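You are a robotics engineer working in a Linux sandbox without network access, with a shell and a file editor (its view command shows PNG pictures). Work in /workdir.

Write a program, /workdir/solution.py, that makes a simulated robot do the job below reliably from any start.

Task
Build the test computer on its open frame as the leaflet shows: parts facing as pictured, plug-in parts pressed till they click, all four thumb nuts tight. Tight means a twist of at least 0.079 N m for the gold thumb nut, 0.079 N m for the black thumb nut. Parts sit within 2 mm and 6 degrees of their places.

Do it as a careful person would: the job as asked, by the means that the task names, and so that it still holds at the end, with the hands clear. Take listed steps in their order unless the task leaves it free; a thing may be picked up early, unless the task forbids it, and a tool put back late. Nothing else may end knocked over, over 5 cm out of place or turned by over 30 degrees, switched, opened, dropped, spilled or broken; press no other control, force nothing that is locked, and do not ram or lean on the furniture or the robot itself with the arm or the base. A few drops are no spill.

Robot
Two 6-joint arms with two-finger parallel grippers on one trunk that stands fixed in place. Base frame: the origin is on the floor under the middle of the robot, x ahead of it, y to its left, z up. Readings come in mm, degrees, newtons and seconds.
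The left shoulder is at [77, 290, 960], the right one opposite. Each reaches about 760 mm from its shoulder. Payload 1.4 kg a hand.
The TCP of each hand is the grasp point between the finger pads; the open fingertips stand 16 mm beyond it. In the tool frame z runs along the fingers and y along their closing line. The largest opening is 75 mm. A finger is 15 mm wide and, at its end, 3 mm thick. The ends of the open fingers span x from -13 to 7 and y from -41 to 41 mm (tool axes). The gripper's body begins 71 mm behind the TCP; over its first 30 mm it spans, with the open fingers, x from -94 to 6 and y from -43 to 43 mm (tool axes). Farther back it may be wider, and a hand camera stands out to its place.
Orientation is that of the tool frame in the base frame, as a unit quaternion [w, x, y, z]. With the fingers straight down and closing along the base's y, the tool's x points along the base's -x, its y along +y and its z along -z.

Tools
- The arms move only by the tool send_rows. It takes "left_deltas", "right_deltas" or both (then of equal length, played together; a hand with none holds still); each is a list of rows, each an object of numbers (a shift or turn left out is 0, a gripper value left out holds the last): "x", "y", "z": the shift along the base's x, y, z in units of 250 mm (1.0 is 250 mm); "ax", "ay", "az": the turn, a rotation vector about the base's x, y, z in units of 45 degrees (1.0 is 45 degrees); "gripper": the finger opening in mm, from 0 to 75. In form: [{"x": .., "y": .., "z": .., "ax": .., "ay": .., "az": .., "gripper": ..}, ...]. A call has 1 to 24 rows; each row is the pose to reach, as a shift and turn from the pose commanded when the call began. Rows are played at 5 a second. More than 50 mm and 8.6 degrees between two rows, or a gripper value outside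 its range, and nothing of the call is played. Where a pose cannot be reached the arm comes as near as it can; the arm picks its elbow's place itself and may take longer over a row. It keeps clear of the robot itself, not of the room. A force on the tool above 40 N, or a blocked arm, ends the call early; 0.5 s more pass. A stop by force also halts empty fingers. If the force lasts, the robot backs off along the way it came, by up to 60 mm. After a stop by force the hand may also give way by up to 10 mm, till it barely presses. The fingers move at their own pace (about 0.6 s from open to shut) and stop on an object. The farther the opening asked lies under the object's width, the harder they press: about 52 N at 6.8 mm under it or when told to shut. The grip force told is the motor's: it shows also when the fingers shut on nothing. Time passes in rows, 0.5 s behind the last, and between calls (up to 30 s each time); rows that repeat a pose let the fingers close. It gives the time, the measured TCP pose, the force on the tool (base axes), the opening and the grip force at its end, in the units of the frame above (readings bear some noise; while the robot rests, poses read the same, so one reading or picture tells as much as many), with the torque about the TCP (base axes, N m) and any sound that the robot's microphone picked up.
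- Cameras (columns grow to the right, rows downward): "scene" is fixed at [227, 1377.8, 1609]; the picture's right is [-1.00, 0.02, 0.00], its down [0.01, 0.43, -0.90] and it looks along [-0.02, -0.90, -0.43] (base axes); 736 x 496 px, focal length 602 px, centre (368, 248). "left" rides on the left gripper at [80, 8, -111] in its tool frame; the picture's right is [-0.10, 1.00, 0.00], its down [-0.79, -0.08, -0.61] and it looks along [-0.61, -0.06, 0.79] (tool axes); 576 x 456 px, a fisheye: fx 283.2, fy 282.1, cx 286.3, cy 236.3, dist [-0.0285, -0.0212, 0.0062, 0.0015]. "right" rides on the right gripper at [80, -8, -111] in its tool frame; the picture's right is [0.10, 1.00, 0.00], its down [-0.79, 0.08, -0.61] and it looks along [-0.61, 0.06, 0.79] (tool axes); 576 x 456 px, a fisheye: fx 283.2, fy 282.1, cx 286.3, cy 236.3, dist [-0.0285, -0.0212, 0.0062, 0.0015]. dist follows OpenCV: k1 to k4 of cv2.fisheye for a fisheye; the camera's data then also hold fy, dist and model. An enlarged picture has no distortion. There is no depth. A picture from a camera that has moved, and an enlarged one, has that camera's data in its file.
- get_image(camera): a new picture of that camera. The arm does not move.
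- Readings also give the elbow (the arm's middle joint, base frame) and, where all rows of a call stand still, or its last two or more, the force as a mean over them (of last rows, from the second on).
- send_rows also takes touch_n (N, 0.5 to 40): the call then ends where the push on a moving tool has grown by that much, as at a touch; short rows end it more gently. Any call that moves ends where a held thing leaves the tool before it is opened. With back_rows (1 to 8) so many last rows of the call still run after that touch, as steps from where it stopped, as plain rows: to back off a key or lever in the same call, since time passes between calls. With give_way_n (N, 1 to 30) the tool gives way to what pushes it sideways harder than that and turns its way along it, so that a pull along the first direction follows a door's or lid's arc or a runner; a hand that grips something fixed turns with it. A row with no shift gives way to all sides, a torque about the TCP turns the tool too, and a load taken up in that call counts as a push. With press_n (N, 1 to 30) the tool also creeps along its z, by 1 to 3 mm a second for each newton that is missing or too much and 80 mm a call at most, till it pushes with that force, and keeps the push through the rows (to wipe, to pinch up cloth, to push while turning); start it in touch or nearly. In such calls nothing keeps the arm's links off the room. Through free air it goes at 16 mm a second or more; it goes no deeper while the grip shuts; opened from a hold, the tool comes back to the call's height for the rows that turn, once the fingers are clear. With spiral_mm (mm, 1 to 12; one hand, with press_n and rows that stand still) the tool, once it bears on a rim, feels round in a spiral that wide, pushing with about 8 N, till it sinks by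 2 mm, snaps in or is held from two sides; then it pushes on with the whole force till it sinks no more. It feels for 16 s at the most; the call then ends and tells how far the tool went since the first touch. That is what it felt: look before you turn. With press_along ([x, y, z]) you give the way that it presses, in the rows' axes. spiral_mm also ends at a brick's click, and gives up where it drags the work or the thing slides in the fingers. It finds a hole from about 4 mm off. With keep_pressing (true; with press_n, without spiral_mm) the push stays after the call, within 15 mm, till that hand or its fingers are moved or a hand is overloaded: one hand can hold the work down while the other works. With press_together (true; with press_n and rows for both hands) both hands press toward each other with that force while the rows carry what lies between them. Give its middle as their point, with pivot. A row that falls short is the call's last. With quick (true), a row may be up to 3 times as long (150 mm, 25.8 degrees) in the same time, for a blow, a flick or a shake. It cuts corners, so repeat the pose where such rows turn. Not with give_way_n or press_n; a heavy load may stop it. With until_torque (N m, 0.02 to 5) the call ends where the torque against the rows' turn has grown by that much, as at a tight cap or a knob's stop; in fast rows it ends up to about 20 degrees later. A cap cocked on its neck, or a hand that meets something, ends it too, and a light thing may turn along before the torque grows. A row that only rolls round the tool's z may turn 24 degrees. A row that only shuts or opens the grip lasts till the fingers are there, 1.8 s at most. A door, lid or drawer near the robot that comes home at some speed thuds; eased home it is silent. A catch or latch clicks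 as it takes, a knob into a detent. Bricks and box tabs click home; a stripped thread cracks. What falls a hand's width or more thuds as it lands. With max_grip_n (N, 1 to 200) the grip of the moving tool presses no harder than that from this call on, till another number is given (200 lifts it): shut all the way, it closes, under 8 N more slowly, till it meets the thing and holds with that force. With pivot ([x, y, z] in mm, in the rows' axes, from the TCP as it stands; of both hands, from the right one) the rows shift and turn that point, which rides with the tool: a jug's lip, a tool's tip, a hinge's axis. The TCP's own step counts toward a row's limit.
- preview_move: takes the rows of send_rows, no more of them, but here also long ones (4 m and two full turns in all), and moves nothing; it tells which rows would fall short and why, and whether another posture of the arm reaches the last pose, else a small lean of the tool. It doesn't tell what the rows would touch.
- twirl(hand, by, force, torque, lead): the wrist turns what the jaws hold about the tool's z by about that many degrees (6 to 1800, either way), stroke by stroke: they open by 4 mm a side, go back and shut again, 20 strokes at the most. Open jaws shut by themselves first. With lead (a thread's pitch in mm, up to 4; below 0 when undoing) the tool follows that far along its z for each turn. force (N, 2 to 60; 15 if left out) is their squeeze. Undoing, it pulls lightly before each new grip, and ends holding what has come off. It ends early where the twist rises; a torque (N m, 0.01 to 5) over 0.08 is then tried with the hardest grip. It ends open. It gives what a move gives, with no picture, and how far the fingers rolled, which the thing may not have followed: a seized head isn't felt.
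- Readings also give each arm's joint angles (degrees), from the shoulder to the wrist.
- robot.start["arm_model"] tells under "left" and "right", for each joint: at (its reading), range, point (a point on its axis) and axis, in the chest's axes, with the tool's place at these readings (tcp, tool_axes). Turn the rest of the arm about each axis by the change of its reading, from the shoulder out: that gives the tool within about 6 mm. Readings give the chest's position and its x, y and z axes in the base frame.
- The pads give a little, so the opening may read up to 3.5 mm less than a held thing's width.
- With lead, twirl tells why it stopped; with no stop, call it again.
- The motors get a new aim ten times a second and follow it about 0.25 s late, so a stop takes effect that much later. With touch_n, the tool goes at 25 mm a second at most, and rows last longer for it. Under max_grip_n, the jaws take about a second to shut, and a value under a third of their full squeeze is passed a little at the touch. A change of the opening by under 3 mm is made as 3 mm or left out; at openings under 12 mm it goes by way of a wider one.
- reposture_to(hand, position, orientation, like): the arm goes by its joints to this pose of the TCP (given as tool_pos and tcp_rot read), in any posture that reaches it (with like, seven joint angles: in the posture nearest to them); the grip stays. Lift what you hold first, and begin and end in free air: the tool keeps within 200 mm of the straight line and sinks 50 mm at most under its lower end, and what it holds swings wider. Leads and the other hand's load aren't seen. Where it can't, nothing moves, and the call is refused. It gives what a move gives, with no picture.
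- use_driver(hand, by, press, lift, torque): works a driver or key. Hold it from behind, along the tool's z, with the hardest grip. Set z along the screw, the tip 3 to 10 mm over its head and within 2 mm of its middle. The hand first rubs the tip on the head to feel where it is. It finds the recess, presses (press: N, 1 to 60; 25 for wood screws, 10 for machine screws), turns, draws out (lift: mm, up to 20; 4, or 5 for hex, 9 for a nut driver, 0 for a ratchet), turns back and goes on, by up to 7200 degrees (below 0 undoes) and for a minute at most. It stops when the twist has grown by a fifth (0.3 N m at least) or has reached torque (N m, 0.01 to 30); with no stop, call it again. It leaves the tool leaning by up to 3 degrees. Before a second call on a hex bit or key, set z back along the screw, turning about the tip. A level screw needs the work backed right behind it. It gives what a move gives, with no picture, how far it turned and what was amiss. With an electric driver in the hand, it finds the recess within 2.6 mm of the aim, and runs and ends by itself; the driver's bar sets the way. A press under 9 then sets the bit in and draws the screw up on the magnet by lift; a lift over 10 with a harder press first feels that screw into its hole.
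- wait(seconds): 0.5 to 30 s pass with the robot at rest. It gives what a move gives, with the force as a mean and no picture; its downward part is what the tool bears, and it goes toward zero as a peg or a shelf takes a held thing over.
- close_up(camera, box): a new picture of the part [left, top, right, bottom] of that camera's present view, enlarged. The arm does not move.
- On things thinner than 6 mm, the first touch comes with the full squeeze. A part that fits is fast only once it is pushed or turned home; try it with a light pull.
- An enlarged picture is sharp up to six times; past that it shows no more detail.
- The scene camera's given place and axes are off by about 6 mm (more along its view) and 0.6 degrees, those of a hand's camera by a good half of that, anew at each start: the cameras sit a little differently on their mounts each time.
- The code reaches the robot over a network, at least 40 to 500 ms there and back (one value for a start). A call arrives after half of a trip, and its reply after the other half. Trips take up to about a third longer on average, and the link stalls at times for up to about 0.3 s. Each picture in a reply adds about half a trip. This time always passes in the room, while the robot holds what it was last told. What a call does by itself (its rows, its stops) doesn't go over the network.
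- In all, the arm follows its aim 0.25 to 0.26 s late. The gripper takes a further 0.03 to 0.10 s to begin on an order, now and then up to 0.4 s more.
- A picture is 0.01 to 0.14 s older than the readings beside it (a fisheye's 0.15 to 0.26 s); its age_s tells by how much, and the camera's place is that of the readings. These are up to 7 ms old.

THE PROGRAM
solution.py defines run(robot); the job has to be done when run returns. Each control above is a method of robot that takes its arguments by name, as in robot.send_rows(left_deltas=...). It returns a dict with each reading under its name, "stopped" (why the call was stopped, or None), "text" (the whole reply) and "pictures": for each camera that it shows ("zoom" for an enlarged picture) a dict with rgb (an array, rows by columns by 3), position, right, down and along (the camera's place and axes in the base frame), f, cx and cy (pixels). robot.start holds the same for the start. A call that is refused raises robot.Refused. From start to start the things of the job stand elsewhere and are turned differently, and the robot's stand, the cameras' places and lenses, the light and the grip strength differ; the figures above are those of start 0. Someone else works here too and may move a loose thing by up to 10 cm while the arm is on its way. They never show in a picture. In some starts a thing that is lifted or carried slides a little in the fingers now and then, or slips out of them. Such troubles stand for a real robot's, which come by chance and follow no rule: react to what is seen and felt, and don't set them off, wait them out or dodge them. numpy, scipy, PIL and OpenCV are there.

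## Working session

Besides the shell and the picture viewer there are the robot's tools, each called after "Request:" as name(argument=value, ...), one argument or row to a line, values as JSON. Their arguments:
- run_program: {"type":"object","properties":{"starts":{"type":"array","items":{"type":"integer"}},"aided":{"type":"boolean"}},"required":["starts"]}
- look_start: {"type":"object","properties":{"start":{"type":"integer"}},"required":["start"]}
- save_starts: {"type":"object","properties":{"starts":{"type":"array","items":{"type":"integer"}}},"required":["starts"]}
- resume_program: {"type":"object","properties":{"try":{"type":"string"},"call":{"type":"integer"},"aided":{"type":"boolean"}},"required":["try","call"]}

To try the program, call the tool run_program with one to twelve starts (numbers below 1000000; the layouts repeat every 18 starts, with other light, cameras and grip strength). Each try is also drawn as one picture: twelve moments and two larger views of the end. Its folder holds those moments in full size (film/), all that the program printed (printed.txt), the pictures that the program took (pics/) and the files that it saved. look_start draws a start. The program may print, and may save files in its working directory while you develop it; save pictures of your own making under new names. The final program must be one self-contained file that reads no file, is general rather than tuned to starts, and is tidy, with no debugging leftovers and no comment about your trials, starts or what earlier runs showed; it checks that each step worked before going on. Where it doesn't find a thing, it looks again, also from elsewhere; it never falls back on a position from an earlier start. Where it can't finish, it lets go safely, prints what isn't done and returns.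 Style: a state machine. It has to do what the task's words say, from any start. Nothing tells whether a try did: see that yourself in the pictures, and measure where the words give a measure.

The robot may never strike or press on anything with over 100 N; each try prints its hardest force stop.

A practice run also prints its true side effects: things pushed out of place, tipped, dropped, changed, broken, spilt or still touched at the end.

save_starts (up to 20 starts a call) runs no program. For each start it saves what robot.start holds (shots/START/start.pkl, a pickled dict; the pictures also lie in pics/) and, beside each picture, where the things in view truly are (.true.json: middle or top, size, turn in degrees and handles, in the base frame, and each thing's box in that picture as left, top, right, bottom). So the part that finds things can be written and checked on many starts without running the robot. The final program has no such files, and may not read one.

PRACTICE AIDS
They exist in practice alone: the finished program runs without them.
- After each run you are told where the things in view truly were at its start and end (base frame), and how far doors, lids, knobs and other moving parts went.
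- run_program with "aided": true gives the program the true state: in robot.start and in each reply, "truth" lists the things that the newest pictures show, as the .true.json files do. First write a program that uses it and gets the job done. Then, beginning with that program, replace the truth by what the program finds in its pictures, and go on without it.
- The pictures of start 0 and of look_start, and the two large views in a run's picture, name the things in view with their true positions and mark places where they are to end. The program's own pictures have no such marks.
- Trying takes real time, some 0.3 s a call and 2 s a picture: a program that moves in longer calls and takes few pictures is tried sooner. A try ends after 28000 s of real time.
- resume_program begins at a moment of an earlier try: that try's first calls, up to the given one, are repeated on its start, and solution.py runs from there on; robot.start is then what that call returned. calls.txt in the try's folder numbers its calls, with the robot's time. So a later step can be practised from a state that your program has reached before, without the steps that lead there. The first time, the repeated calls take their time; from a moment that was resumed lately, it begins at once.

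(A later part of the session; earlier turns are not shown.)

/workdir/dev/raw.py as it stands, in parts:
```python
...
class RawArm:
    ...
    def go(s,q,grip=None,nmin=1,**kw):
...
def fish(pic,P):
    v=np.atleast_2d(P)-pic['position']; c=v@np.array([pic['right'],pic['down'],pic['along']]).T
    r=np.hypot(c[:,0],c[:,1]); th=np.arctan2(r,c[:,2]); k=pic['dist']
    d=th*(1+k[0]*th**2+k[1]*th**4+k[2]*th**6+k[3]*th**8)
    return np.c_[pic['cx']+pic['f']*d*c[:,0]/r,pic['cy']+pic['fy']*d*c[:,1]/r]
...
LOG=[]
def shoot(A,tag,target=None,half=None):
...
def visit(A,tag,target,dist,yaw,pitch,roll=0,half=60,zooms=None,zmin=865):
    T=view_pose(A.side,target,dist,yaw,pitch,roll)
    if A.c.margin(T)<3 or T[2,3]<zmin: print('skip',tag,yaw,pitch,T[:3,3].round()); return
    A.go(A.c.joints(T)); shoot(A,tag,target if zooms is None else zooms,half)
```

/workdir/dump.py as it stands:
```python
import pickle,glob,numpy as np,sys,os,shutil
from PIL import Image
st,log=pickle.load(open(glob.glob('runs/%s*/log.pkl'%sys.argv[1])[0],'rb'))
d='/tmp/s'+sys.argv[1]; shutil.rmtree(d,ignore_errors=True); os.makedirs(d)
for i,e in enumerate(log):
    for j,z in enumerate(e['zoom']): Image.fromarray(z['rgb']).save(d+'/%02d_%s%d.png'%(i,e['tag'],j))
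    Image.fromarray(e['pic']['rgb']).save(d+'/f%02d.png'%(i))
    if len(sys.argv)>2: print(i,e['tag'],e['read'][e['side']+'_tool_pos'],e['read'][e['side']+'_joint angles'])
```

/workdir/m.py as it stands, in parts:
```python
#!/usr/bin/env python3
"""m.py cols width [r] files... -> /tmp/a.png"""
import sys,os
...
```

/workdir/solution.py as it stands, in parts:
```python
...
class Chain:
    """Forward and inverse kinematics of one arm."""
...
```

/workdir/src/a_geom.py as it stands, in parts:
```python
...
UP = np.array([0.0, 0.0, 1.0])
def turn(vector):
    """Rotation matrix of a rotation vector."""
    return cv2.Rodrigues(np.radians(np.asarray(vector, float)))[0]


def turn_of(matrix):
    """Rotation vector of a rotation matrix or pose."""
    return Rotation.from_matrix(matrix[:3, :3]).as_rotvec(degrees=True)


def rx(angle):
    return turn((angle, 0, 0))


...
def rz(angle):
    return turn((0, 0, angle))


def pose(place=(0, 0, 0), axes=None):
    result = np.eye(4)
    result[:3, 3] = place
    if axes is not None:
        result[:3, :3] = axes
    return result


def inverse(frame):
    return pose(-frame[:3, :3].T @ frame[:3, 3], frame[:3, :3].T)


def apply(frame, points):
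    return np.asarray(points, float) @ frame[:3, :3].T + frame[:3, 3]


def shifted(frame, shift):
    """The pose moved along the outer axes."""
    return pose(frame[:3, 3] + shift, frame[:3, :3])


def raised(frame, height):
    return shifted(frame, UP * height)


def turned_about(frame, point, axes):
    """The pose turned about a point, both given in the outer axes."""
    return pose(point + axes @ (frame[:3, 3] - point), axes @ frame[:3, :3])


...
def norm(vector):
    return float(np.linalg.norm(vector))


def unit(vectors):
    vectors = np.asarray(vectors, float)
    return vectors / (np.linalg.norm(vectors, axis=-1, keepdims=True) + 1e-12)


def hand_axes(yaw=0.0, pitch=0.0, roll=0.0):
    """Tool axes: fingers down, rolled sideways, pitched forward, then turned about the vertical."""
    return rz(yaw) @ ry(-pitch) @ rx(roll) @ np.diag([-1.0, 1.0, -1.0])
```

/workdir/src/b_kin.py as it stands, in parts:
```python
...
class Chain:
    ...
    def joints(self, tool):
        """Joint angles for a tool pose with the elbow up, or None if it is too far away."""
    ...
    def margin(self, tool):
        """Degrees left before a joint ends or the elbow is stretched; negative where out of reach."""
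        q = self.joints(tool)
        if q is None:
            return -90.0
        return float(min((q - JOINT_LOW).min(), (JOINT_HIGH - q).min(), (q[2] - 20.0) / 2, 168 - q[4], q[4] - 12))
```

```bash
cd /workdir
cat > src/c_vision.py <<'E'

# -------------------------------------------------------------------- shapes

class Solid:
    """A convex prism: a polygon drawn out along z, then put in place."""

    def __init__(self, outline, low, high, colour, frame=None, round_=False, sharp=True):
        outline = np.asarray(outline, float)
        ahead = np.roll(outline, -1, axis=0)
        if (outline[:, 0] * ahead[:, 1] - outline[:, 1] * ahead[:, 0]).sum() < 0:
            outline = outline[::-1]
            ahead = np.roll(outline, -1, axis=0)
        count = len(outline)
        frame = np.eye(4) if frame is None else frame
        sides = unit(np.c_[(ahead - outline)[:, ::-1] * (1, -1), np.zeros(count)])
        under, over = (apply(frame, np.c_[outline, np.full(count, z)]) for z in (low, high))
        self.normals = np.vstack([sides, -UP, UP]) @ frame[:3, :3].T
        self.offsets = (self.normals * np.vstack([under, under[0], over[0]])).sum(1)
        self.corners = np.vstack([under, over])
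        self.edges = np.concatenate([np.stack([under, np.roll(under, -1, axis=0)], 1),
                                     np.stack([over, np.roll(over, -1, axis=0)], 1), np.stack([under, over], 1)])
        index = np.arange(count)
        self.faces = np.vstack([np.c_[index, np.full(count, count)], np.c_[index, np.full(count, count + 1)],
                                np.c_[index, np.roll(index, 1)]])
        self.soft = np.r_[np.zeros(2 * count, bool), np.full(count, round_)]
        self.colour = np.full(3, np.nan) if colour is None else np.array(colour, float)
        self.sharp = sharp


def box(xs, ys, zs, colour, frame=None, sharp=True):
    outline = [(xs[0], ys[0]), (xs[1], ys[0]), (xs[1], ys[1]), (xs[0], ys[1])]
    return Solid(outline, zs[0], zs[1], colour, frame, sharp=sharp)


def span(middle, width):
    return middle - width / 2, middle + width / 2


def rod(x, y, diameter, zs, colour, frame=None, sides=16, start=0.0):
    angles = np.radians(start) + np.arange(sides) * 2 * np.pi / sides
    outline = np.c_[x + diameter / 2 * np.cos(angles), y + diameter / 2 * np.sin(angles)]
    return Solid(outline, zs[0], zs[1], colour, frame, round_=sides > 8)


def well(xs, ys, zs, wall, colour):
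    """Four walls, given by their outer faces."""
    wx, wy = np.broadcast_to(wall, 2)
    return [box((xs[0], xs[0] + wx), ys, zs, colour), box((xs[1] - wx, xs[1]), ys, zs, colour),
            box(xs, (ys[0], ys[0] + wy), zs, colour), box(xs, (ys[1] - wy, ys[1]), zs, colour)]


class Shape:
    """A thing made of convex solids."""

    def __init__(self, solids):
        self.solids = solids
        counts = np.array([len(s.offsets) for s in solids])
        self.first = np.r_[0, np.cumsum(counts)[:-1]]
        self.normals = np.vstack([s.normals for s in solids])
        self.offsets = np.concatenate([s.offsets for s in solids])
        self.colours = np.repeat([s.colour for s in solids], counts, axis=0)
        drawn = [(s, k) for s, k in zip(solids, self.first) if s.sharp] or [(solids[0], 0)]
        self.edges = np.concatenate([s.edges for s, _ in drawn])
        self.faces = np.vstack([s.faces + k for s, k in drawn])
        self.soft = np.concatenate([s.soft for s, _ in drawn])
        self.corners = np.vstack([s.corners for s in solids])
        self.low, self.high = self.corners.min(0), self.corners.max(0)
        self.middle, self.radius = (self.low + self.high) / 2, norm(self.high - self.low) / 2
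        self.centres = np.array([s.corners.mean(0) for s in solids])
        self.radii = np.array([np.linalg.norm(s.corners - s.corners.mean(0), axis=1).max() for s in solids])

    def cast(self, origin, rays):
        """Distance along each ray to the shape, and the face that it meets."""
        depth, face = np.full(len(rays), np.inf), np.zeros(len(rays), int)
        toward = self.centres - origin
        near = (toward ** 2).sum(1) - (rays @ toward.T) ** 2 <= self.radii ** 2
        for k in np.flatnonzero(near.any(0)):
            solid, chosen = self.solids[k], np.flatnonzero(near[:, k])
            slope = rays[chosen] @ solid.normals.T
            slope[slope == 0] = 1e-12
            reach = (solid.offsets - solid.normals @ origin) / slope
            entering = np.where(slope < 0, reach, -np.inf)
            enter, leave = entering.max(1), np.where(slope > 0, reach, np.inf).min(1)
            hit = (enter < leave) & (enter > 0) & (enter < depth[chosen])
            depth[chosen[hit]] = enter[hit]
            face[chosen[hit]] = self.first[k] + entering[hit].argmax(1)
        return depth, face

    def distance(self, points):
        """Distance of points from the shape, a little short near corners and negative inside."""
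        heights = points @ self.normals.T - self.offsets
        return np.maximum.reduceat(heights, self.first, axis=1).min(1)


def cast(things, origin, rays):
    """Depth, colour, normal and index of what each ray meets among (shape, pose) pairs."""
    depth, which = np.full(len(rays), np.inf), np.full(len(rays), -1)
    colour, normal = np.full((len(rays), 3), np.nan), np.zeros((len(rays), 3))
    for k, (shape, frame) in enumerate(things):
        toward = apply(frame, shape.middle) - origin
        chosen = np.flatnonzero(toward @ toward - (rays @ toward) ** 2 <= shape.radius ** 2)
        if len(chosen):
            reach, face = shape.cast(apply(inverse(frame), origin), rays[chosen] @ frame[:3, :3])
            hit = reach < depth[chosen]
            chosen, face = chosen[hit], face[hit]
            depth[chosen], which[chosen] = reach[hit], k
            colour[chosen], normal[chosen] = shape.colours[face], shape.normals[face] @ frame[:3, :3].T
    return depth, colour, normal, which


# ------------------------------------------------------------------ pictures

def sample(image, pixels):
    """Bilinear samples of an image at pixel positions of any leading shape."""
    flat = np.asarray(pixels, np.float32).reshape(-1, 2)
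    count = len(flat)
    flat = np.vstack([flat, np.zeros((-count % 512, 2), np.float32)]).reshape(-1, 512, 2)
    values = cv2.remap(image, flat, None, cv2.INTER_LINEAR, borderMode=cv2.BORDER_REPLICATE)
    return values.reshape(-1, *image.shape[2:])[:count].reshape(*np.shape(pixels)[:-1], *image.shape[2:])


def tones(rgb):
    """Brightness and two colour axes that do not change with exposure."""
    logs = np.log(np.maximum(rgb, 0) + 12.0)
    red, green, blue = logs[..., 0], logs[..., 1], logs[..., 2]
    return np.stack([(red + green + blue) / 3, red - blue, green - (red + blue) / 2], -1)


def likeness(seen, expected):
    """How well seen colours agree with expected ones, from 0 to 1; one half where none is expected."""
    want = tones(np.nan_to_num(expected, nan=100.0))
    miss = tones(seen) - want
    slack = 0.13 + 0.3 * np.hypot(want[..., 1], want[..., 2])
    dimming = np.where(miss[..., 0] < 0, 0.62, 0.48)
    value = np.exp(-0.5 * ((miss[..., 0] / dimming) ** 2 + (miss[..., 1] ** 2 + miss[..., 2] ** 2) / slack ** 2))
    return np.where(np.isnan(expected[..., 0]), 0.5, value)


class View:
    """A picture, its lens and the camera's pose."""

    def __init__(self, picture, eye=None, gain=(1.0, 1.0, 1.0)):
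        self.rgb = picture["rgb"].astype(np.float32) * np.float32(gain)
        self.size = np.array(self.rgb.shape[1::-1])
        self.focal = np.array([picture["f"], picture.get("fy", picture["f"])], float)
        self.centre = np.array([picture["cx"], picture["cy"]], float) - 0.5
        self.dist = np.array(picture["dist"], float) if "dist" in picture else None
        axes = np.array([picture["right"], picture["down"], picture["along"]], float).T
        self.read = pose(picture["position"], Rotation.from_matrix(axes).as_matrix())
        self.eye = self.read if eye is None else eye
        self.blurs = {}

    def bent(self, angle):
        square = angle * angle
        k = self.dist
        return angle * (1 + square * (k[0] + square * (k[1] + square * (k[2] + square * k[3]))))

    def project(self, points):
        local = (points - self.eye[:3, 3]) @ self.eye[:3, :3]
        if self.dist is None:
            return local[..., :2] / np.maximum(local[..., 2:], 1.0) * self.focal + self.centre
        off = np.hypot(local[..., :1], local[..., 1:2]) + 1e-9
        return local[..., :2] / off * self.bent(np.arctan2(off, local[..., 2:])) * self.focal + self.centre

    def rays(self, pixels):
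        flat = (np.asarray(pixels, float) - self.centre) / self.focal
        if self.dist is None:
            return unit(np.concatenate([flat, np.ones_like(flat[..., :1])], -1)) @ self.eye[:3, :3].T
        off = np.linalg.norm(flat, axis=-1, keepdims=True) + 1e-9
        angle = off.copy()
        for _ in range(6):
            angle = np.minimum(angle + off - self.bent(angle), 1.5)
        return np.concatenate([flat / off * np.sin(angle), np.cos(angle)], -1) @ self.eye[:3, :3].T

    def on_level(self, pixels, height):
        rays = self.rays(pixels)
        return self.eye[:3, 3] + rays * (height - self.eye[2, 3]) / np.minimum(rays[..., 2:], -1e-3)

    def shows(self, pixels, border=3.0):
        inside = ((pixels > border) & (pixels < self.size - 1 - border)).all(-1)
        if self.dist is not None:
            inside &= np.linalg.norm(pixels - self.centre, axis=-1) < 0.97 * self.focal[0] - border
        return inside

    def grain(self, point):
        """Millimetres to a pixel at a point."""
        across = unit(np.cross(point - self.eye[:3, 3], self.eye[:3, 1]))
        return 1.0 / max(norm(self.project(point + across) - self.project(point)), 1e-3)

    def blurred(self, sigma):
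        sigma = max(0.7, round(sigma * 2) / 2)
        if sigma not in self.blurs:
            self.blurs[sigma] = cv2.GaussianBlur(self.rgb, (0, 0), sigma)
        return self.blurs[sigma]


# -------------------------------------------------------------- model fitting

def shaded(colour, normal):
    return colour * (0.8 + 0.2 * normal[:, 2:])


class Outline:
    """Points on those edges of a shape that a view should show, with the colours on either side."""

    def __init__(self, view, shape, frame, others=(), most=500):
        origin = view.eye[:3, 3]
        facing = shape.normals @ apply(inverse(frame), origin) > shape.offsets
        front = facing[shape.faces]
        chosen = np.flatnonzero(np.where(shape.soft, front[:, 0] != front[:, 1], front.any(1)))
        ends = shape.edges[chosen]
        lengths = np.linalg.norm(ends[:, 1] - ends[:, 0], axis=1)
        step = max(4.0 * view.grain(apply(frame, shape.middle)), lengths.sum() / (3 * most))
        marks = np.arange(step / 2, lengths.sum(), step)
        edge = np.searchsorted(np.cumsum(lengths), marks)
        share = 1 - (np.cumsum(lengths)[edge] - marks) / lengths[edge]
        local = ends[edge, 0] + (ends[edge, 1] - ends[edge, 0]) * share[:, None]
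        keep = view.shows(view.project(apply(frame, local)))
        edge, local = edge[keep], local[keep]
        along = unit(ends[edge, 1] - ends[edge, 0])
        points = apply(frame, local)
        reach = np.linalg.norm(points - origin, axis=1)
        across = np.cross(unit(points - origin), along @ frame[:3, :3].T)
        usable = np.linalg.norm(across, axis=1) > 0.2
        across = unit(across)
        things = [(shape, frame)] + list(others)
        count = len(points)
        wide = 1.5 * view.grain(apply(frame, shape.middle))
        depth, colour, normal, which = (
            a.reshape(4, count, *a.shape[1:]) for a in
            cast(things, origin, unit(np.vstack([points + across * k for k in (-0.03, 0.03, -wide, wide)]) - origin)))
        usable &= (np.abs(depth[:2].min(0) - reach) < 0.6) & (which[:2] == 0).any(0)
        usable &= ~((which[2:] != 0) & (depth[2:] < reach - 3)).any(0)
        usable &= ~(np.isnan(colour[2:, :, 0]) & (which[2:] == 0)).any(0)
        before, after = shaded(colour[2], normal[2]), shaded(colour[3], normal[3])
        same = (colour[2] == colour[3]).all(1)
        close = (colour[0] == colour[1]).all(1) & ((normal[0] * normal[1]).sum(1) > 0.85)
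        usable &= ~close & ~(same & ((normal[2] * normal[3]).sum(1) > 0.85))
        chosen_points = np.flatnonzero(usable)
        self.shape = shape
        self.edge = chosen[edge[chosen_points]]
        self.points, self.along = local[chosen_points], along[chosen_points]
        self.across = across[chosen_points] @ frame[:3, :3]
        self.before, self.after = before[chosen_points], after[chosen_points]
        step_colour = self.after - self.before
        contrast = np.nan_to_num(np.linalg.norm(step_colour, axis=1))
        self.signed = (contrast > 45) & ~same[chosen_points]
        self.toward = unit(np.nan_to_num(step_colour))
        self.weight = np.where(self.signed, 1.0, np.where(same[chosen_points], 0.35, 0.7))

    def in_picture(self, view, frame):
        """Pixel, direction along the edge and direction across it for each point."""
        points = apply(frame, self.points)
        pixels = view.project(points)
        along = unit(view.project(points + 0.1 * self.along @ frame[:3, :3].T) - pixels)
        across = along[:, ::-1] * (1, -1)
        side = view.project(points + 0.1 * self.across @ frame[:3, :3].T) - pixels
        return pixels, along, across * np.sign((across * side).sum(1))[:, None]

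    def strength(self, before, after):
        """How much colours on the two sides of each point look like its edge, from 0 to 1."""
        change = after - before
        size = np.linalg.norm(change, axis=-1)
        size = np.where(self.signed, np.maximum((change * self.toward).sum(-1), 0), size)
        return size / (size + 8.0 + 0.1 * (before + after).mean(-1))

    def profiles(self, view, frame, offsets, sigma):
        """Edge evidence at the given pixel offsets across each point's edge."""
        pixels, along, across = self.in_picture(view, frame)
        image = view.blurred(sigma)
        pitch = offsets[1] - offsets[0]
        near, far = max(1, round(sigma / pitch)), max(2, round(2.2 * sigma / pitch))
        stretch = offsets[0] + pitch * np.arange(-far, len(offsets) + far)
        spots = pixels + stretch[:, None, None] * across
        line = sum(sample(image, spots + k * sigma * along) for k in (-1.5, 0, 1.5)) / 3
        count = len(offsets)
        score = self.strength(line[far - near:far - near + count], line[far + near:far + near + count])
        score = score ** 2 * (0.3 + 0.7 * np.sqrt(likeness(line[:count], self.before) *
                                                 likeness(line[2 * far:], self.after)))
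        return (score * view.shows(spots[far:far + count])).T, pixels, across


def twist_matrix(points, middle):
    """Movement of points for a shift (mm) and a turn (degrees) about a middle."""
    arms = np.radians(points - middle)
    result = np.zeros((len(points), 3, 6))
    result[:, :, :3] = np.eye(3)
    for k in range(3):
        result[:, :, 3 + k] = np.cross(np.eye(3)[k], arms)
    return result


def twisted(frame, middle, twist):
    return shifted(turned_about(frame, middle, turn(twist[3:])), twist[:3])


def peaks(scores, offsets):
    """Keeps only the local maxima of each profile, at their exact offsets."""
    left, centre, right = scores[:, :-2], scores[:, 1:-1], scores[:, 2:]
    top = (centre > left) & (centre >= right)
    exact = 0.5 * (left - right) / np.minimum(left - 2 * centre + right, -1e-9)
    return centre * top, offsets[1:-1] + np.clip(exact, -0.5, 0.5) * (offsets[1] - offsets[0])


class Fit:
    """A fitted pose, the share of the outline that backs it and how certain it is."""

    def __init__(self, frame, support, count, middle, information):
        self.frame, self.support, self.count = frame, support, count
        self.middle, self.information = middle, information


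def refine(views, shape, frame, others=(), spread=(3, 3, 3, 3, 3, 3), reach=3.0, most=500, axes=None):
    """Draws a shape onto the edges in views. spread: the doubt in its pose (mm, degrees); reach: in mm."""
    middle = apply(frame, shape.middle)
    basis = np.kron(np.eye(2), np.eye(3) if axes is None else axes)
    prior = basis @ np.diag(1.0 / np.square(spread)) @ basis.T
    twist, current = np.zeros(6), frame
    grains = [view.grain(middle) for view in views]
    support, count, information = 0.0, 0, prior
    while True:
        last = reach <= 3.0 * min(grains)
        lines = []
        for view, grain in zip(views, grains):
            outline = Outline(view, shape, current, others, most)
            if len(outline.points) < 4:
                continue
            wide = max(reach / grain, 3.0)
            sigma = max(0.8, min(wide / 6, 0.5 / grain))
            offsets = np.linspace(-wide - 1, wide + 1, int(min(4 * wide, 40)) // 2 * 2 + 5)
            scores, pixels, across = outline.profiles(view, current, offsets, sigma)
            points = apply(current, outline.points)
            slope = np.stack([((view.project(points + 0.1 * e) - pixels) * across).sum(1) * 10 for e in np.eye(3)], 1)
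            rows = np.einsum("ni,nij->nj", slope, twist_matrix(points, middle + twist[:3]))
            lines.append((rows, *peaks(scores, offsets), outline.weight, wide))
        if not lines:
            return Fit(frame, 0.0, 0, middle, prior)
        step = np.zeros(6)
        for narrow in (0.6, 0.6, 0.45, 0.45, 0.3, 0.3, 0.25):
            information, pull, found, total = prior.copy(), -prior @ twist, 0.0, 0.0
            for rows, scores, places, weight, wide in lines:
                width = max(narrow * wide, 0.9)
                chance = scores * np.exp(-0.5 * ((places - (rows @ step)[:, None]) / width) ** 2)
                mass = chance.sum(1)
                target = (chance * places).sum(1) / (mass + 1e-12)
                trust = weight * mass / (mass + 0.05)
                scale = min(1.0, 60.0 / weight.sum()) * trust / (0.6 * width) ** 2
                information += (rows.T * scale) @ rows
                pull += rows.T @ (scale * target)
                found, total = found + trust.sum(), total + weight.sum()
            step = np.linalg.solve(information, pull)
            support, count = found / total, int(total)
        twist = twist + step
        current = twisted(frame, middle, twist)
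        if last:
            return Fit(current, support, count, middle + twist[:3], information)
        reach = max(reach / 2, 2.99 * min(grains))


def scan(view, shape, frame, candidates, others=(), blur=1.0, most=150):
    """Rates poses near a given one by their edges and colours. blur: their spacing in mm."""
    outline = Outline(view, shape, frame, others, most)
    if len(outline.points) < 6:
        return np.zeros(len(candidates))
    sigma = max(0.8, 0.6 * blur / view.grain(apply(frame, shape.middle)))
    image = view.blurred(sigma)
    across = outline.in_picture(view, frame)[2] * 1.3 * sigma
    scores = []
    for part in np.array_split(candidates, len(candidates) * len(across) // 150000 + 1):
        pixels = view.project(outline.points @ part[:, :3, :3].transpose(0, 2, 1) + part[:, None, :3, 3])
        before, after = sample(image, pixels - across), sample(image, pixels + across)
        value = outline.strength(before, after) * (0.15 + 0.85 * np.sqrt(
            likeness(before, outline.before) * likeness(after, outline.after)))
        scores.append(value * view.shows(pixels) @ outline.weight / (outline.weight.sum() + 5))
    return np.concatenate(scores)

E
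cat > dev/tools.py <<'E'
import pickle,glob,os,sys
from PIL import Image
np.set_printoptions(linewidth=200,suppress=True,precision=2)
def load(n): return pickle.load(open(glob.glob('/workdir/runs/%s*/log.pkl'%n)[0],'rb'))
def draw(view,things,others=(),scale=1,img=None,most=2500):
    im=np.clip(view.rgb,0,255).astype(np.uint8) if img is None else img
    if scale!=1 and img is None: im=cv2.resize(im,None,fx=scale,fy=scale,interpolation=cv2.INTER_CUBIC)
    im=np.ascontiguousarray(im)
    for k,(sh,T) in enumerate(things):
        o=Outline(view,sh,T,[t for j,t in enumerate(things) if j!=k]+list(others),most)
        if not len(o.points): continue
        for p,w in zip((view.project(apply(T,o.points))+0.5)*scale-0.5,o.weight):
            cv2.circle(im,(int(round(p[0]*8)),int(round(p[1]*8))),6,(255,0,255) if w==1 else (255,255,0) if w>.5 else (0,255,255),-1,cv2.LINE_AA,3)
    return im
def show(ims,cols=3,rot=True,path='/tmp/a.png',w=None):
    if w: ims=[cv2.resize(i,(w,round(i.shape[0]*w/i.shape[1])),interpolation=cv2.INTER_AREA) for i in ims]
    h=max(i.shape[0] for i in ims); w=max(i.shape[1] for i in ims); cols=min(cols,len(ims))
    W=np.zeros((h*((len(ims)+cols-1)//cols),w*cols,3),np.uint8)
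    for k,i in enumerate(ims):
        if rot: i=i[::-1,::-1]
        W[k//cols*h:k//cols*h+i.shape[0],k%cols*w:k%cols*w+i.shape[1]]=i
    Image.fromarray(W).save(path)
def ortho(view,T,xs,ys,z,res,grid=10):
    """top view of plane z in frame T: up = +x, left = +y"""
    X,Y=np.meshgrid(np.arange(xs[1],xs[0],-res),np.arange(ys[1],ys[0],-res),indexing='ij')
    px=view.project(apply(T,np.stack([X,Y,np.full_like(X,z)],-1)))
    im=np.ascontiguousarray(np.clip(sample(view.rgb,px)*view.shows(px,0)[...,None],0,255).astype(np.uint8))
    if grid:
        for x in range(int(np.ceil(xs[0]/grid))*grid,int(xs[1])+1,grid):
            for y in range(int(np.ceil(ys[0]/grid))*grid,int(ys[1])+1,grid):
                cv2.circle(im,(int(round((ys[1]-y)/res)),int(round((xs[1]-x)/res))),1,(255,255,0),-1)
            cv2.putText(im,str(x),(0,int((xs[1]-x)/res)+3),0,.35,(255,255,0))
        for y in range(int(np.ceil(ys[0]/grid))*grid,int(ys[1])+1,grid): cv2.putText(im,str(y),(int((ys[1]-y)/res)-8,10),0,.35,(255,255,0))
    return im
E
cat > lib.py <<'E'
import glob
for f in sorted(glob.glob('/workdir/src/*.py'))+['/workdir/dev/tools.py']: exec(compile(open(f).read(),f,'exec'))
E
cat src/a_geom.py src/b_kin.py dev/raw.py > solution.py; cat >> solution.py <<'E'
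def run(robot):
    L=RawArm(robot,'left'); R=RawArm(robot,'right')
    def park(A): A.go(A.c.joints(pose((250,450*A.c.mirror,950),hand_axes())))
    park(L); park(R)
    B=np.array([515,395,762.]); F=np.array([507,146,746.]); C=np.array([365,400,758.])
    V=[(0,0,0),(0,35,0),(60,10,0),(-60,10,0),(95,30,0),(-95,30,0)]
    quad=lambda c,a,b:[c+(i*a,j*b,0) for i in(-1,1) for j in(-1,1)]
    for yaw,pitch,roll in V:
        visit(L,'board',B,215,yaw,pitch,roll,half=52,zooms=quad(B,42,42),zmin=820)
        visit(L,'cpu',C,185,yaw,pitch,roll,half=52,zooms=[C+(0,55,0),C+(0,-40,0)],zmin=800)
        L.go(L.c.joints(raised(L.T,40)))
    for yaw,pitch,roll in V[:4]:
        visit(L,'frame',F,250,yaw,pitch,roll,half=65,zooms=quad(F,50,60),zmin=840)
    for yaw,pitch,roll in V[:4]:
        visit(L,'small',np.array([340,80,748.]),200,yaw,pitch,roll,half=22,zooms=np.array([[362,23,747.],[312,23,749],[341,128,748]]),zmin=810)
    park(L)
    O=np.array([-50,0,0.])
    for yaw,pitch,roll in V:
        visit(R,'mem',O+[420,-150,760.],250,yaw,pitch,roll,half=60,zooms=O+[[420,-75,760.],[420,-145,760.],[420,-227,763]],zmin=865)
    for yaw,pitch,roll in V:
        visit(R,'card',O+[555,-200,790.],260,yaw,pitch,roll,half=80,zooms=O+[[555,-210,790.],[557,-39,784.],[627,-315,767]],zmin=880)
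    for yaw,pitch,roll in [(0,30,0),(-50,25,0),(50,25,0),(-100,30,0)]:
        visit(R,'cooler',np.array([577,-315,770.]),240,yaw,pitch,roll,half=70,zmin=880)
    pickle.dump((robot.start,LOG),open('log.pkl','wb'))
E
```

```text
(no output)
```

Request:
run_program(
  starts=[10],
)

```text
start 10: the program ran to its end; ended at 112 s after 134 calls; force stops 0; side effects: none; picture: runs/014_start10/film.png
truly, at the start (base frame, mm): open test frame middle [507.0, 146.0, 756.0], turned -88.0 degrees; bare mainboard middle [515.0, 395.0, 776.0], turned -90.0 degrees; desktop processor middle [365.0, 455.0, 758.0], turned -90.0 degrees; contact frame middle [365.0, 360.0, 759.0], turned -90.0 degrees; gold thumb nut middle [434.0, 0.0, 747.0], turned -12.0 degrees; black thumb nut middle [321.0, 263.0, 747.0], turned -99.0 degrees; purple memory module middle [349.0, -110.0, 760.0], turned -90.0 degrees; gold thumb nut middle [364.0, 230.0, 747.0], turned -158.0 degrees; black thumb nut middle [362.0, 23.0, 747.0], turned 85.0 degrees; purple memory module middle [390.0, -110.0, 760.0], turned -90.0 degrees; chipset heat sink middle [312.0, 23.0, 749.0], turned -159.0 degrees; start button module middle [341.0, 128.0, 748.0], turned -52.0 degrees; plug-in power module middle [370.0, -227.0, 763.0], turned -90.0 degrees; tower cooler middle [577.0, -315.0, 767.0], turned 15.0 degrees; cooler fan middle [507.0, -39.0, 784.0], turned -54.0 degrees; slim graphics card middle [515.0, -230.0, 783.0], turned -90.0 degrees
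truly, at the end (base frame, mm): open test frame middle [507.0, 146.0, 756.0], turned -88.0 degrees; bare mainboard middle [515.0, 395.0, 776.0], turned -90.0 degrees; desktop processor middle [365.0, 455.0, 758.0], turned -90.0 degrees; contact frame middle [365.0, 360.0, 759.0], turned -90.0 degrees; gold thumb nut middle [434.0, 0.0, 747.0], turned -12.0 degrees; black thumb nut middle [321.0, 263.0, 747.0], turned -99.0 degrees; purple memory module middle [349.0, -110.0, 760.0], turned -90.0 degrees; gold thumb nut middle [364.0, 230.0, 747.0], turned -158.0 degrees; black thumb nut middle [362.0, 23.0, 747.0], turned 85.0 degrees; purple memory module middle [390.0, -110.0, 760.0], turned -90.0 degrees; chipset heat sink middle [312.0, 23.0, 749.0], turned -159.0 degrees; start button module middle [341.0, 128.0, 748.0], turned -52.0 degrees; plug-in power module middle [370.0, -227.0, 763.0], turned -90.0 degrees; tower cooler middle [577.0, -315.0, 767.0], turned 15.0 degrees; cooler fan middle [507.0, -39.0, 784.0], turned -54.0 degrees; slim graphics card middle [515.0, -230.0, 783.0], turned -90.0 degrees
skip board -95 30 [511. 440. 838.]
skip cpu -95 30 [359. 422. 816.]
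skip frame 0 35 [427. 138. 837.]
!! None ["left hand out of reach, approached as far as the arm can: row 7 (row 7: the arm would meet the robot's body; short by 6.0 mm and 4.0 degrees)"]
skip mem 0 35 [ 290. -142.  851.]
skip mem 95 30 [ 368. -223.  858.]
skip mem -95 30 [384. -79. 858.]
skip card 0 0 [ 488. -192.  920.]
skip card -95 30 [ 520. -121.  894.]
skip cooler 0 30 [ 513. -307.  862.]
skip cooler -50 25 [ 547. -267.  867.]
skip cooler 50 25 [ 535. -353.  867.]
skip cooler -100 30 [ 596. -253.  862.]
```

```bash
cd /workdir
cat > /tmp/t.py <<'E'
exec(open('lib.py').read())
st,log=load('014')
for i,e in enumerate(log): print(i,e['tag'],e['T'][:3,3].round(),end='; ')
G=(45,100,55);W=(190,190,190)
S=[box((-85,85),(-85,85),(-1.6,0),G)]+[rod(i*78,j*78,10,(0,.05),W) for i in(-1,1) for j in(-1,1)]+[box((62,85),(-50,50),(0,30),None,sharp=False)]
sh=Shape(S); T0=pose((515,395,761.6))
import time
ims=[]
for i in (0,2):
    e=log[i]; v=View(e['pic']); zs=[View(z) for z in e['zoom']]
    t=time.time()
    C=np.array([turned_about(T0,v.eye[:3,3],turn(v.eye[:3,:3]@(a,b,c))) for a in np.arange(-7,7.1,.7) for b in np.arange(-7,7.1,.7) for c in (-3,0,3)])
    s=scan(v,sh,T0,C,blur=3); T=C[s.argmax()]
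    f=refine([v],sh,T,spread=(10,10,10,5,5,5),reach=8)
    f2=refine(zs,sh,f.frame,spread=(10,10,10,5,5,5),reach=2)
    print('\n',s.max(),f.support,f2.support,time.time()-t,f.frame[:3,3],turn_of(f.frame),f2.frame[:3,3],turn_of(f2.frame))
    if i==0:
        o=[ortho(z,f2.frame,(-88,88),(-88,88),0,.2,0) for z in zs]
        im=ortho(v,f2.frame,(-88,88),(-88,88),0,.2,10); m=ortho(v,f2.frame,(-88,88),(-88,88),0,.2,0)
        k=(im!=m).any(2)
        for x in o: m=np.where(x.any(2)[...,None],x,m)
        m[k]=im[k]; ims.append(m)
        ims.append(draw(v,[(sh,f2.frame)],scale=2)[:880,130:1000][::-1,::-1])
show(ims,rot=False)
E
python3 /tmp/t.py
```

```text
0 board [515. 390. 857.]; 1 cpu [375. 389. 815.]; 2 board [463. 386. 830.]; 3 cpu [339. 394. 811.]; 4 board [512. 378. 852.]; 5 cpu [372. 396. 819.]; 6 board [499. 408. 852.]; 7 cpu [357. 396. 817.]; 8 board [526. 351. 842.]; 9 cpu [373. 378. 813.]; 10 frame [495. 140. 870.]; 11 frame [496. 114. 858.]; 12 frame [481. 171. 858.]; 13 small [345.  73. 819.]; 14 small [305.  70. 808.]; 15 small [346.  68. 822.]; 16 small [334.  83. 817.]; 17 mem [ 353. -146.  882.]; 18 mem [ 347. -177.  875.]; 19 mem [ 358. -117.  878.]; 20 card [ 416. -190.  884.]; 21 card [ 476. -229.  917.]; 22 card [ 492. -162.  918.]; 23 card [ 502. -280.  890.]; 
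 0.25906706891853387 0.6345421439607135 0.5402514069402807 0.3775169849395752 [511.89 397.31 759.98] [ 1.9   1.25 -2.65] [511.63 397.19 760.19] [ 1.92  1.33 -2.67]

 0.2920775555133237 0.6950373272776859 0.5063327769377876 0.3771326541900635 [514.39 399.02 756.33] [ 2.72  1.1  -0.91] [514.06 399.47 756.11] [ 2.01  1.34 -1.24]
```

View /tmp/a.png

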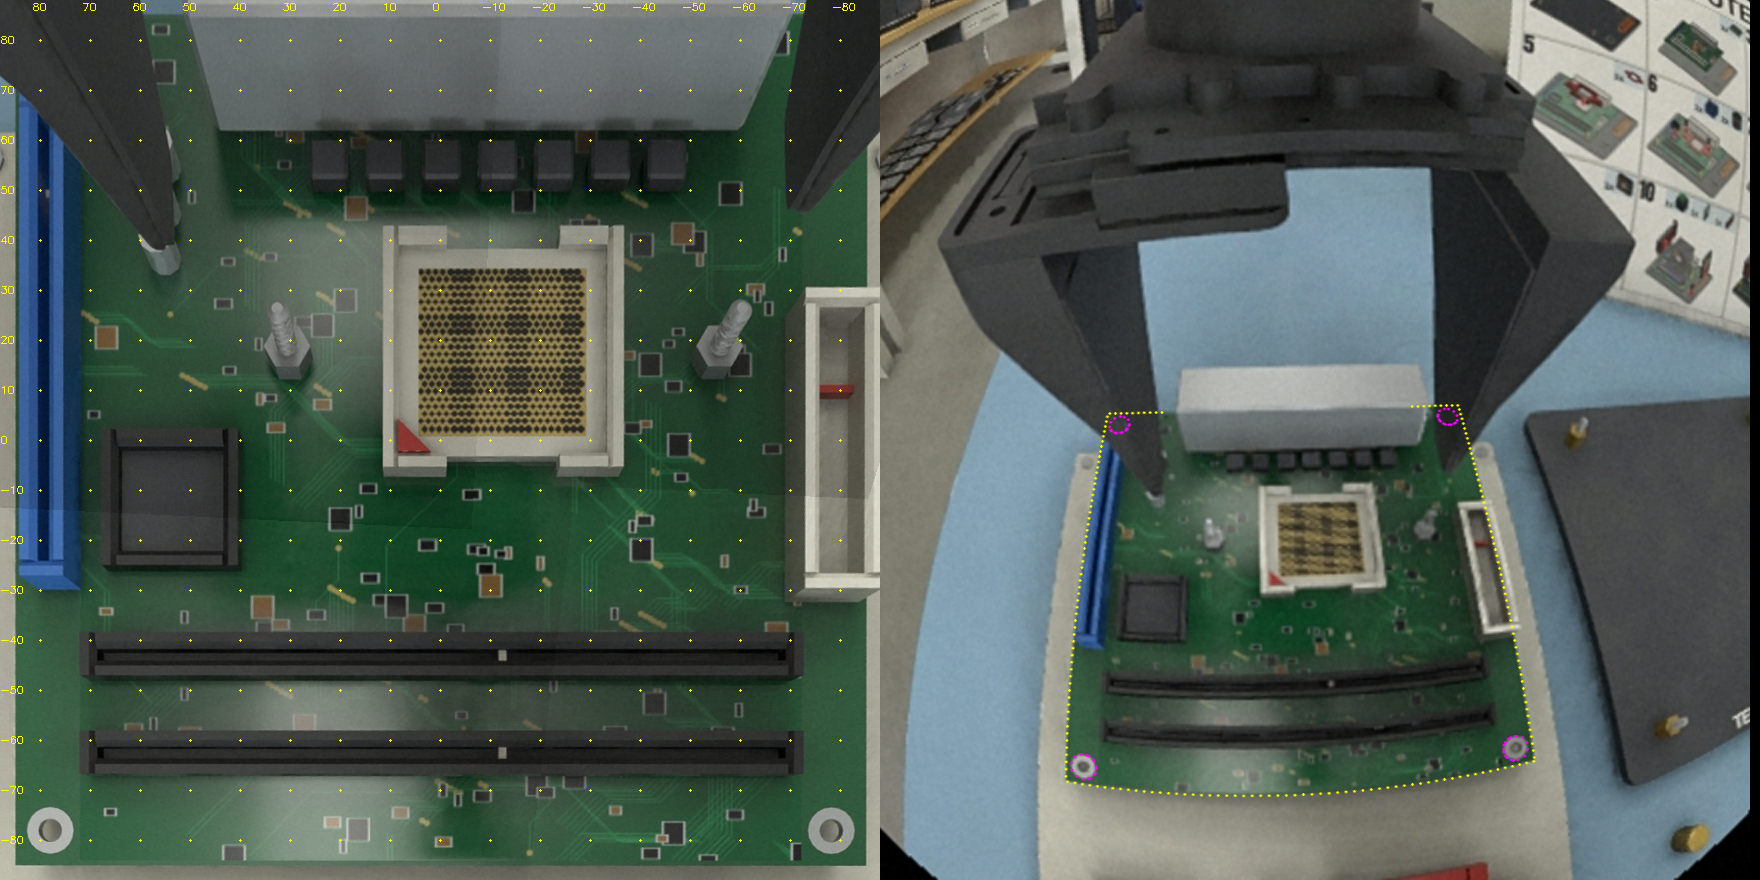

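```bash
cd /workdir; cat src/a_geom.py src/b_kin.py dev/raw.py > solution.py; cat >> solution.py <<'E'
def run(robot):
    L=RawArm(robot,'left'); R=RawArm(robot,'right')
    def park(A): A.go(A.c.joints(pose((250,450*A.c.mirror,950),hand_axes())))
    park(R)
    sc=robot.start['pictures']['scene']; P=np.array([480,330,960.])
    d=unit(sc['position']-P); el=math.degrees(math.asin(d[2])); az=math.degrees(math.atan2(-d[0],d[1]))
    out=[]
    def look(tag):
        c=apply(L.T,(-10,0,-70)); v=c-sc['position']; u=sc['cx']+sc['f']*(v@sc['right'])/(v@sc['along']); w=sc['cy']+sc['f']*(v@sc['down'])/(v@sc['along'])
        z=robot.close_up(camera='scene',box=[u-105,w-70,u+105,w+70])['pictures']['zoom']
        out.append((tag,L.T.copy(),z))
    T=pose(P,rz(az)@rx(el)@hand_axes()); print(L.c.margin(T)); L.go(L.c.joints(T)); look('side')
    T=pose(P,rz(az)@rx(el)@hand_axes(-90)); print(L.c.margin(T)); L.go(L.c.joints(T)); look('front')
    L.go(L.aim,grip=20,nmin=5); look('front20')
    for A in (L,R):
        A.go(A.c.joints(pose((600,430*A.c.mirror,1090),hand_axes(0,80))))
        for g in (75,50,25,10,0):
            A.go(A.aim,grip=g,nmin=6); shoot(A,'g%d'%g)
            LOG[-1]['zoom'].append(robot.close_up(camera=A.side,box=[190,150,390,350])['pictures']['zoom'])
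    pickle.dump((out,LOG),open('log.pkl','wb'))
E
```

```text
(no output)
```

Request:
run_program(
  starts=[10],
)

```text
start 10: the program crashed; ended at 3 s after 1 calls; force stops 0; side effects: none; picture: runs/015_start10/film.png
truly, at the start (base frame, mm): open test frame middle [507.0, 146.0, 756.0], turned -88.0 degrees; bare mainboard middle [515.0, 395.0, 776.0], turned -90.0 degrees; desktop processor middle [365.0, 455.0, 758.0], turned -90.0 degrees; contact frame middle [365.0, 360.0, 759.0], turned -90.0 degrees; gold thumb nut middle [434.0, 0.0, 747.0], turned -12.0 degrees; black thumb nut middle [321.0, 263.0, 747.0], turned -99.0 degrees; purple memory module middle [349.0, -110.0, 760.0], turned -90.0 degrees; gold thumb nut middle [364.0, 230.0, 747.0], turned -158.0 degrees; black thumb nut middle [362.0, 23.0, 747.0], turned 85.0 degrees; purple memory module middle [390.0, -110.0, 760.0], turned -90.0 degrees; chipset heat sink middle [312.0, 23.0, 749.0], turned -159.0 degrees; start button module middle [341.0, 128.0, 748.0], turned -52.0 degrees; plug-in power module middle [370.0, -227.0, 763.0], turned -90.0 degrees; tower cooler middle [577.0, -315.0, 767.0], turned 15.0 degrees; cooler fan middle [507.0, -39.0, 784.0], turned -54.0 degrees; slim graphics card middle [515.0, -230.0, 783.0], turned -90.0 degrees
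truly, at the end (base frame, mm): open test frame middle [507.0, 146.0, 756.0], turned -88.0 degrees; bare mainboard middle [515.0, 395.0, 776.0], turned -90.0 degrees; desktop processor middle [365.0, 455.0, 758.0], turned -90.0 degrees; contact frame middle [365.0, 360.0, 759.0], turned -90.0 degrees; gold thumb nut middle [434.0, 0.0, 747.0], turned -12.0 degrees; black thumb nut middle [321.0, 263.0, 747.0], turned -99.0 degrees; purple memory module middle [349.0, -110.0, 760.0], turned -90.0 degrees; gold thumb nut middle [364.0, 230.0, 747.0], turned -158.0 degrees; black thumb nut middle [362.0, 23.0, 747.0], turned 85.0 degrees; purple memory module middle [390.0, -110.0, 760.0], turned -90.0 degrees; chipset heat sink middle [312.0, 23.0, 749.0], turned -159.0 degrees; start button module middle [341.0, 128.0, 748.0], turned -52.0 degrees; plug-in power module middle [370.0, -227.0, 763.0], turned -90.0 degrees; tower cooler middle [577.0, -315.0, 767.0], turned 15.0 degrees; cooler fan middle [507.0, -39.0, 784.0], turned -54.0 degrees; slim graphics card middle [515.0, -230.0, 783.0], turned -90.0 degrees
-90.0
Traceback (most recent call last):
  File "solution.py", line 231, in run
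    T=pose(P,rz(az)@rx(el)@hand_axes()); print(L.c.margin(T)); L.go(L.c.joints(T)); look('side')
                                                               ~~~~^^^^^^^^^^^^^^^
  File "solution.py", line 184, in go
    P=[s.c.tool(q0+(q-q0)*x) for x in f]
                    ~^~~
TypeError: unsupported operand type(s) for -: 'NoneType' and 'float'
```

```bash
cd /workdir; cat > /tmp/t.py <<'E'
exec(open('lib.py').read())
out,log=load('015')
ims=[]
A=np.array([[0,1,0],[0,0,1],[1,0,0.]]).T  # local x=tool y..., 
v=View(out[0][2]); T=out[0][1]
# side: local x = -tool z, local y = tool x
ims.append(ortho(v,T@pose((0,0,0),np.array([[0,0,-1],[1,0,0],[0,-1,0.]]).T),(-30,190),(-120,130),-37.5,.36,20))
v=View(out[1][2]); T=out[1][1]
ims.append(ortho(v,T@pose((0,0,0),np.array([[0,0,-1],[0,1,0],[1,0,0.]]).T),(-30,190),(-110,110),0,.36,20))
show(ims,rot=False)
print([e['read'][e['side']+'_gripper_width'] for e in log])
E
python3 /tmp/t.py
```

```text
Traceback (most recent call last):
  File "/tmp/t.py", line 2, in <module>
    out,log=load('015')
            ~~~~^^^^^^^
  File "/workdir/dev/tools.py", line 4, in load
    def load(n): return pickle.load(open(glob.glob('/workdir/runs/%s*/log.pkl'%n)[0],'rb'))
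                                         ~~~~~~~~~~~~~~~~~~~~~~~~~~~~~~~~~~~~~~~~^^^
IndexError: list index out of range
```

View /tmp/a.png

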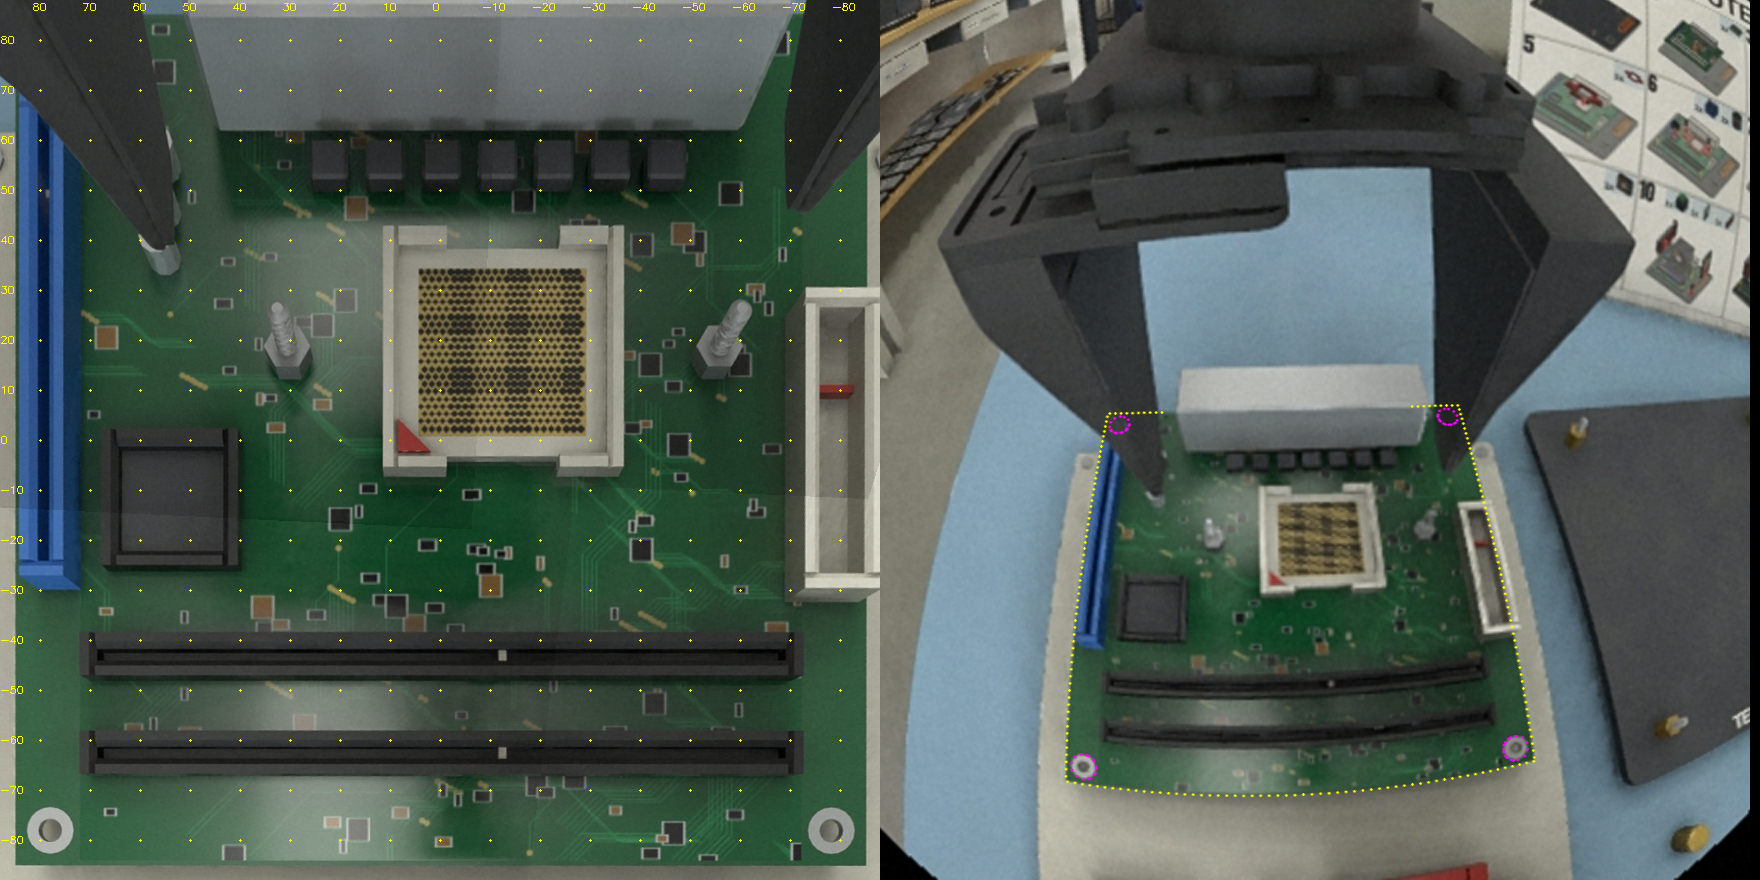

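```bash
cd /workdir; echo "
import os
if os.path.exists('/tmp/a.png'): os.remove('/tmp/a.png')" >> lib.py; sed -i 's/P=np.array(\[480,330,960.\])/P=np.array([400,380,920.])/' solution.py; python3 - <<'E'
exec(open('lib.py').read())
c=Chain('left'); P=np.array([400,380,920.]); d=unit(np.array([340,979,1368])-P); el=math.degrees(math.asin(d[2])); az=math.degrees(math.atan2(-d[0],d[1]))
for T in (pose(P,rz(az)@rx(el)@hand_axes()),pose(P,rz(az)@rx(el)@hand_axes(-90)),pose((600,430,1090),hand_axes(0,80))): print(c.margin(T),c.joints(T))
E
```

```text
19.54005378544241 [  2.1   31.05  86.27  68.46 126.26   9.71]
23.73194475875499 [  8.67  26.51  99.7   64.27 125.33 -72.26]
39.53213886417919 [-18.71  13.93  99.06 -12.45  71.59  -3.37]
```

Request:
run_program(
  starts=[10],
)

```text
start 10: the program ran to its end; ended at 45 s after 40 calls; force stops 0; side effects: none; picture: runs/016_start10/film.png
truly, at the start (base frame, mm): open test frame middle [507.0, 146.0, 756.0], turned -88.0 degrees; bare mainboard middle [515.0, 395.0, 776.0], turned -90.0 degrees; desktop processor middle [365.0, 455.0, 758.0], turned -90.0 degrees; contact frame middle [365.0, 360.0, 759.0], turned -90.0 degrees; gold thumb nut middle [434.0, 0.0, 747.0], turned -12.0 degrees; black thumb nut middle [321.0, 263.0, 747.0], turned -99.0 degrees; purple memory module middle [349.0, -110.0, 760.0], turned -90.0 degrees; gold thumb nut middle [364.0, 230.0, 747.0], turned -158.0 degrees; black thumb nut middle [362.0, 23.0, 747.0], turned 85.0 degrees; purple memory module middle [390.0, -110.0, 760.0], turned -90.0 degrees; chipset heat sink middle [312.0, 23.0, 749.0], turned -159.0 degrees; start button module middle [341.0, 128.0, 748.0], turned -52.0 degrees; plug-in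 power module middle [370.0, -227.0, 763.0], turned -90.0 degrees; tower cooler middle [577.0, -315.0, 767.0], turned 15.0 degrees; cooler fan middle [507.0, -39.0, 784.0], turned -54.0 degrees; slim graphics card middle [515.0, -230.0, 783.0], turned -90.0 degrees
truly, at the end (base frame, mm): open test frame middle [507.0, 146.0, 756.0], turned -88.0 degrees; bare mainboard middle [515.0, 395.0, 776.0], turned -90.0 degrees; desktop processor middle [365.0, 455.0, 758.0], turned -90.0 degrees; contact frame middle [365.0, 360.0, 759.0], turned -90.0 degrees; gold thumb nut middle [434.0, 0.0, 747.0], turned -12.0 degrees; black thumb nut middle [321.0, 263.0, 747.0], turned -99.0 degrees; purple memory module middle [349.0, -110.0, 760.0], turned -90.0 degrees; gold thumb nut middle [364.0, 230.0, 747.0], turned -158.0 degrees; black thumb nut middle [362.0, 23.0, 747.0], turned 85.0 degrees; purple memory module middle [390.0, -110.0, 760.0], turned -90.0 degrees; chipset heat sink middle [312.0, 23.0, 749.0], turned -159.0 degrees; start button module middle [341.0, 128.0, 748.0], turned -52.0 degrees; plug-in power module middle [370.0, -227.0, 763.0], turned -90.0 degrees; tower cooler middle [577.0, -315.0, 767.0], turned 15.0 degrees; cooler fan middle [507.0, -39.0, 784.0], turned -54.0 degrees; slim graphics card middle [515.0, -230.0, 783.0], turned -90.0 degrees
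19.556458775719307
23.74852949166518
```

```bash
cd /workdir; sed -i "s/'015'/'016'/" /tmp/t.py; python3 /tmp/t.py
```

```text
[74.9, 49.9, 25.0, 9.9, 0.0, 74.9, 49.9, 25.0, 9.9, 0.0]
```

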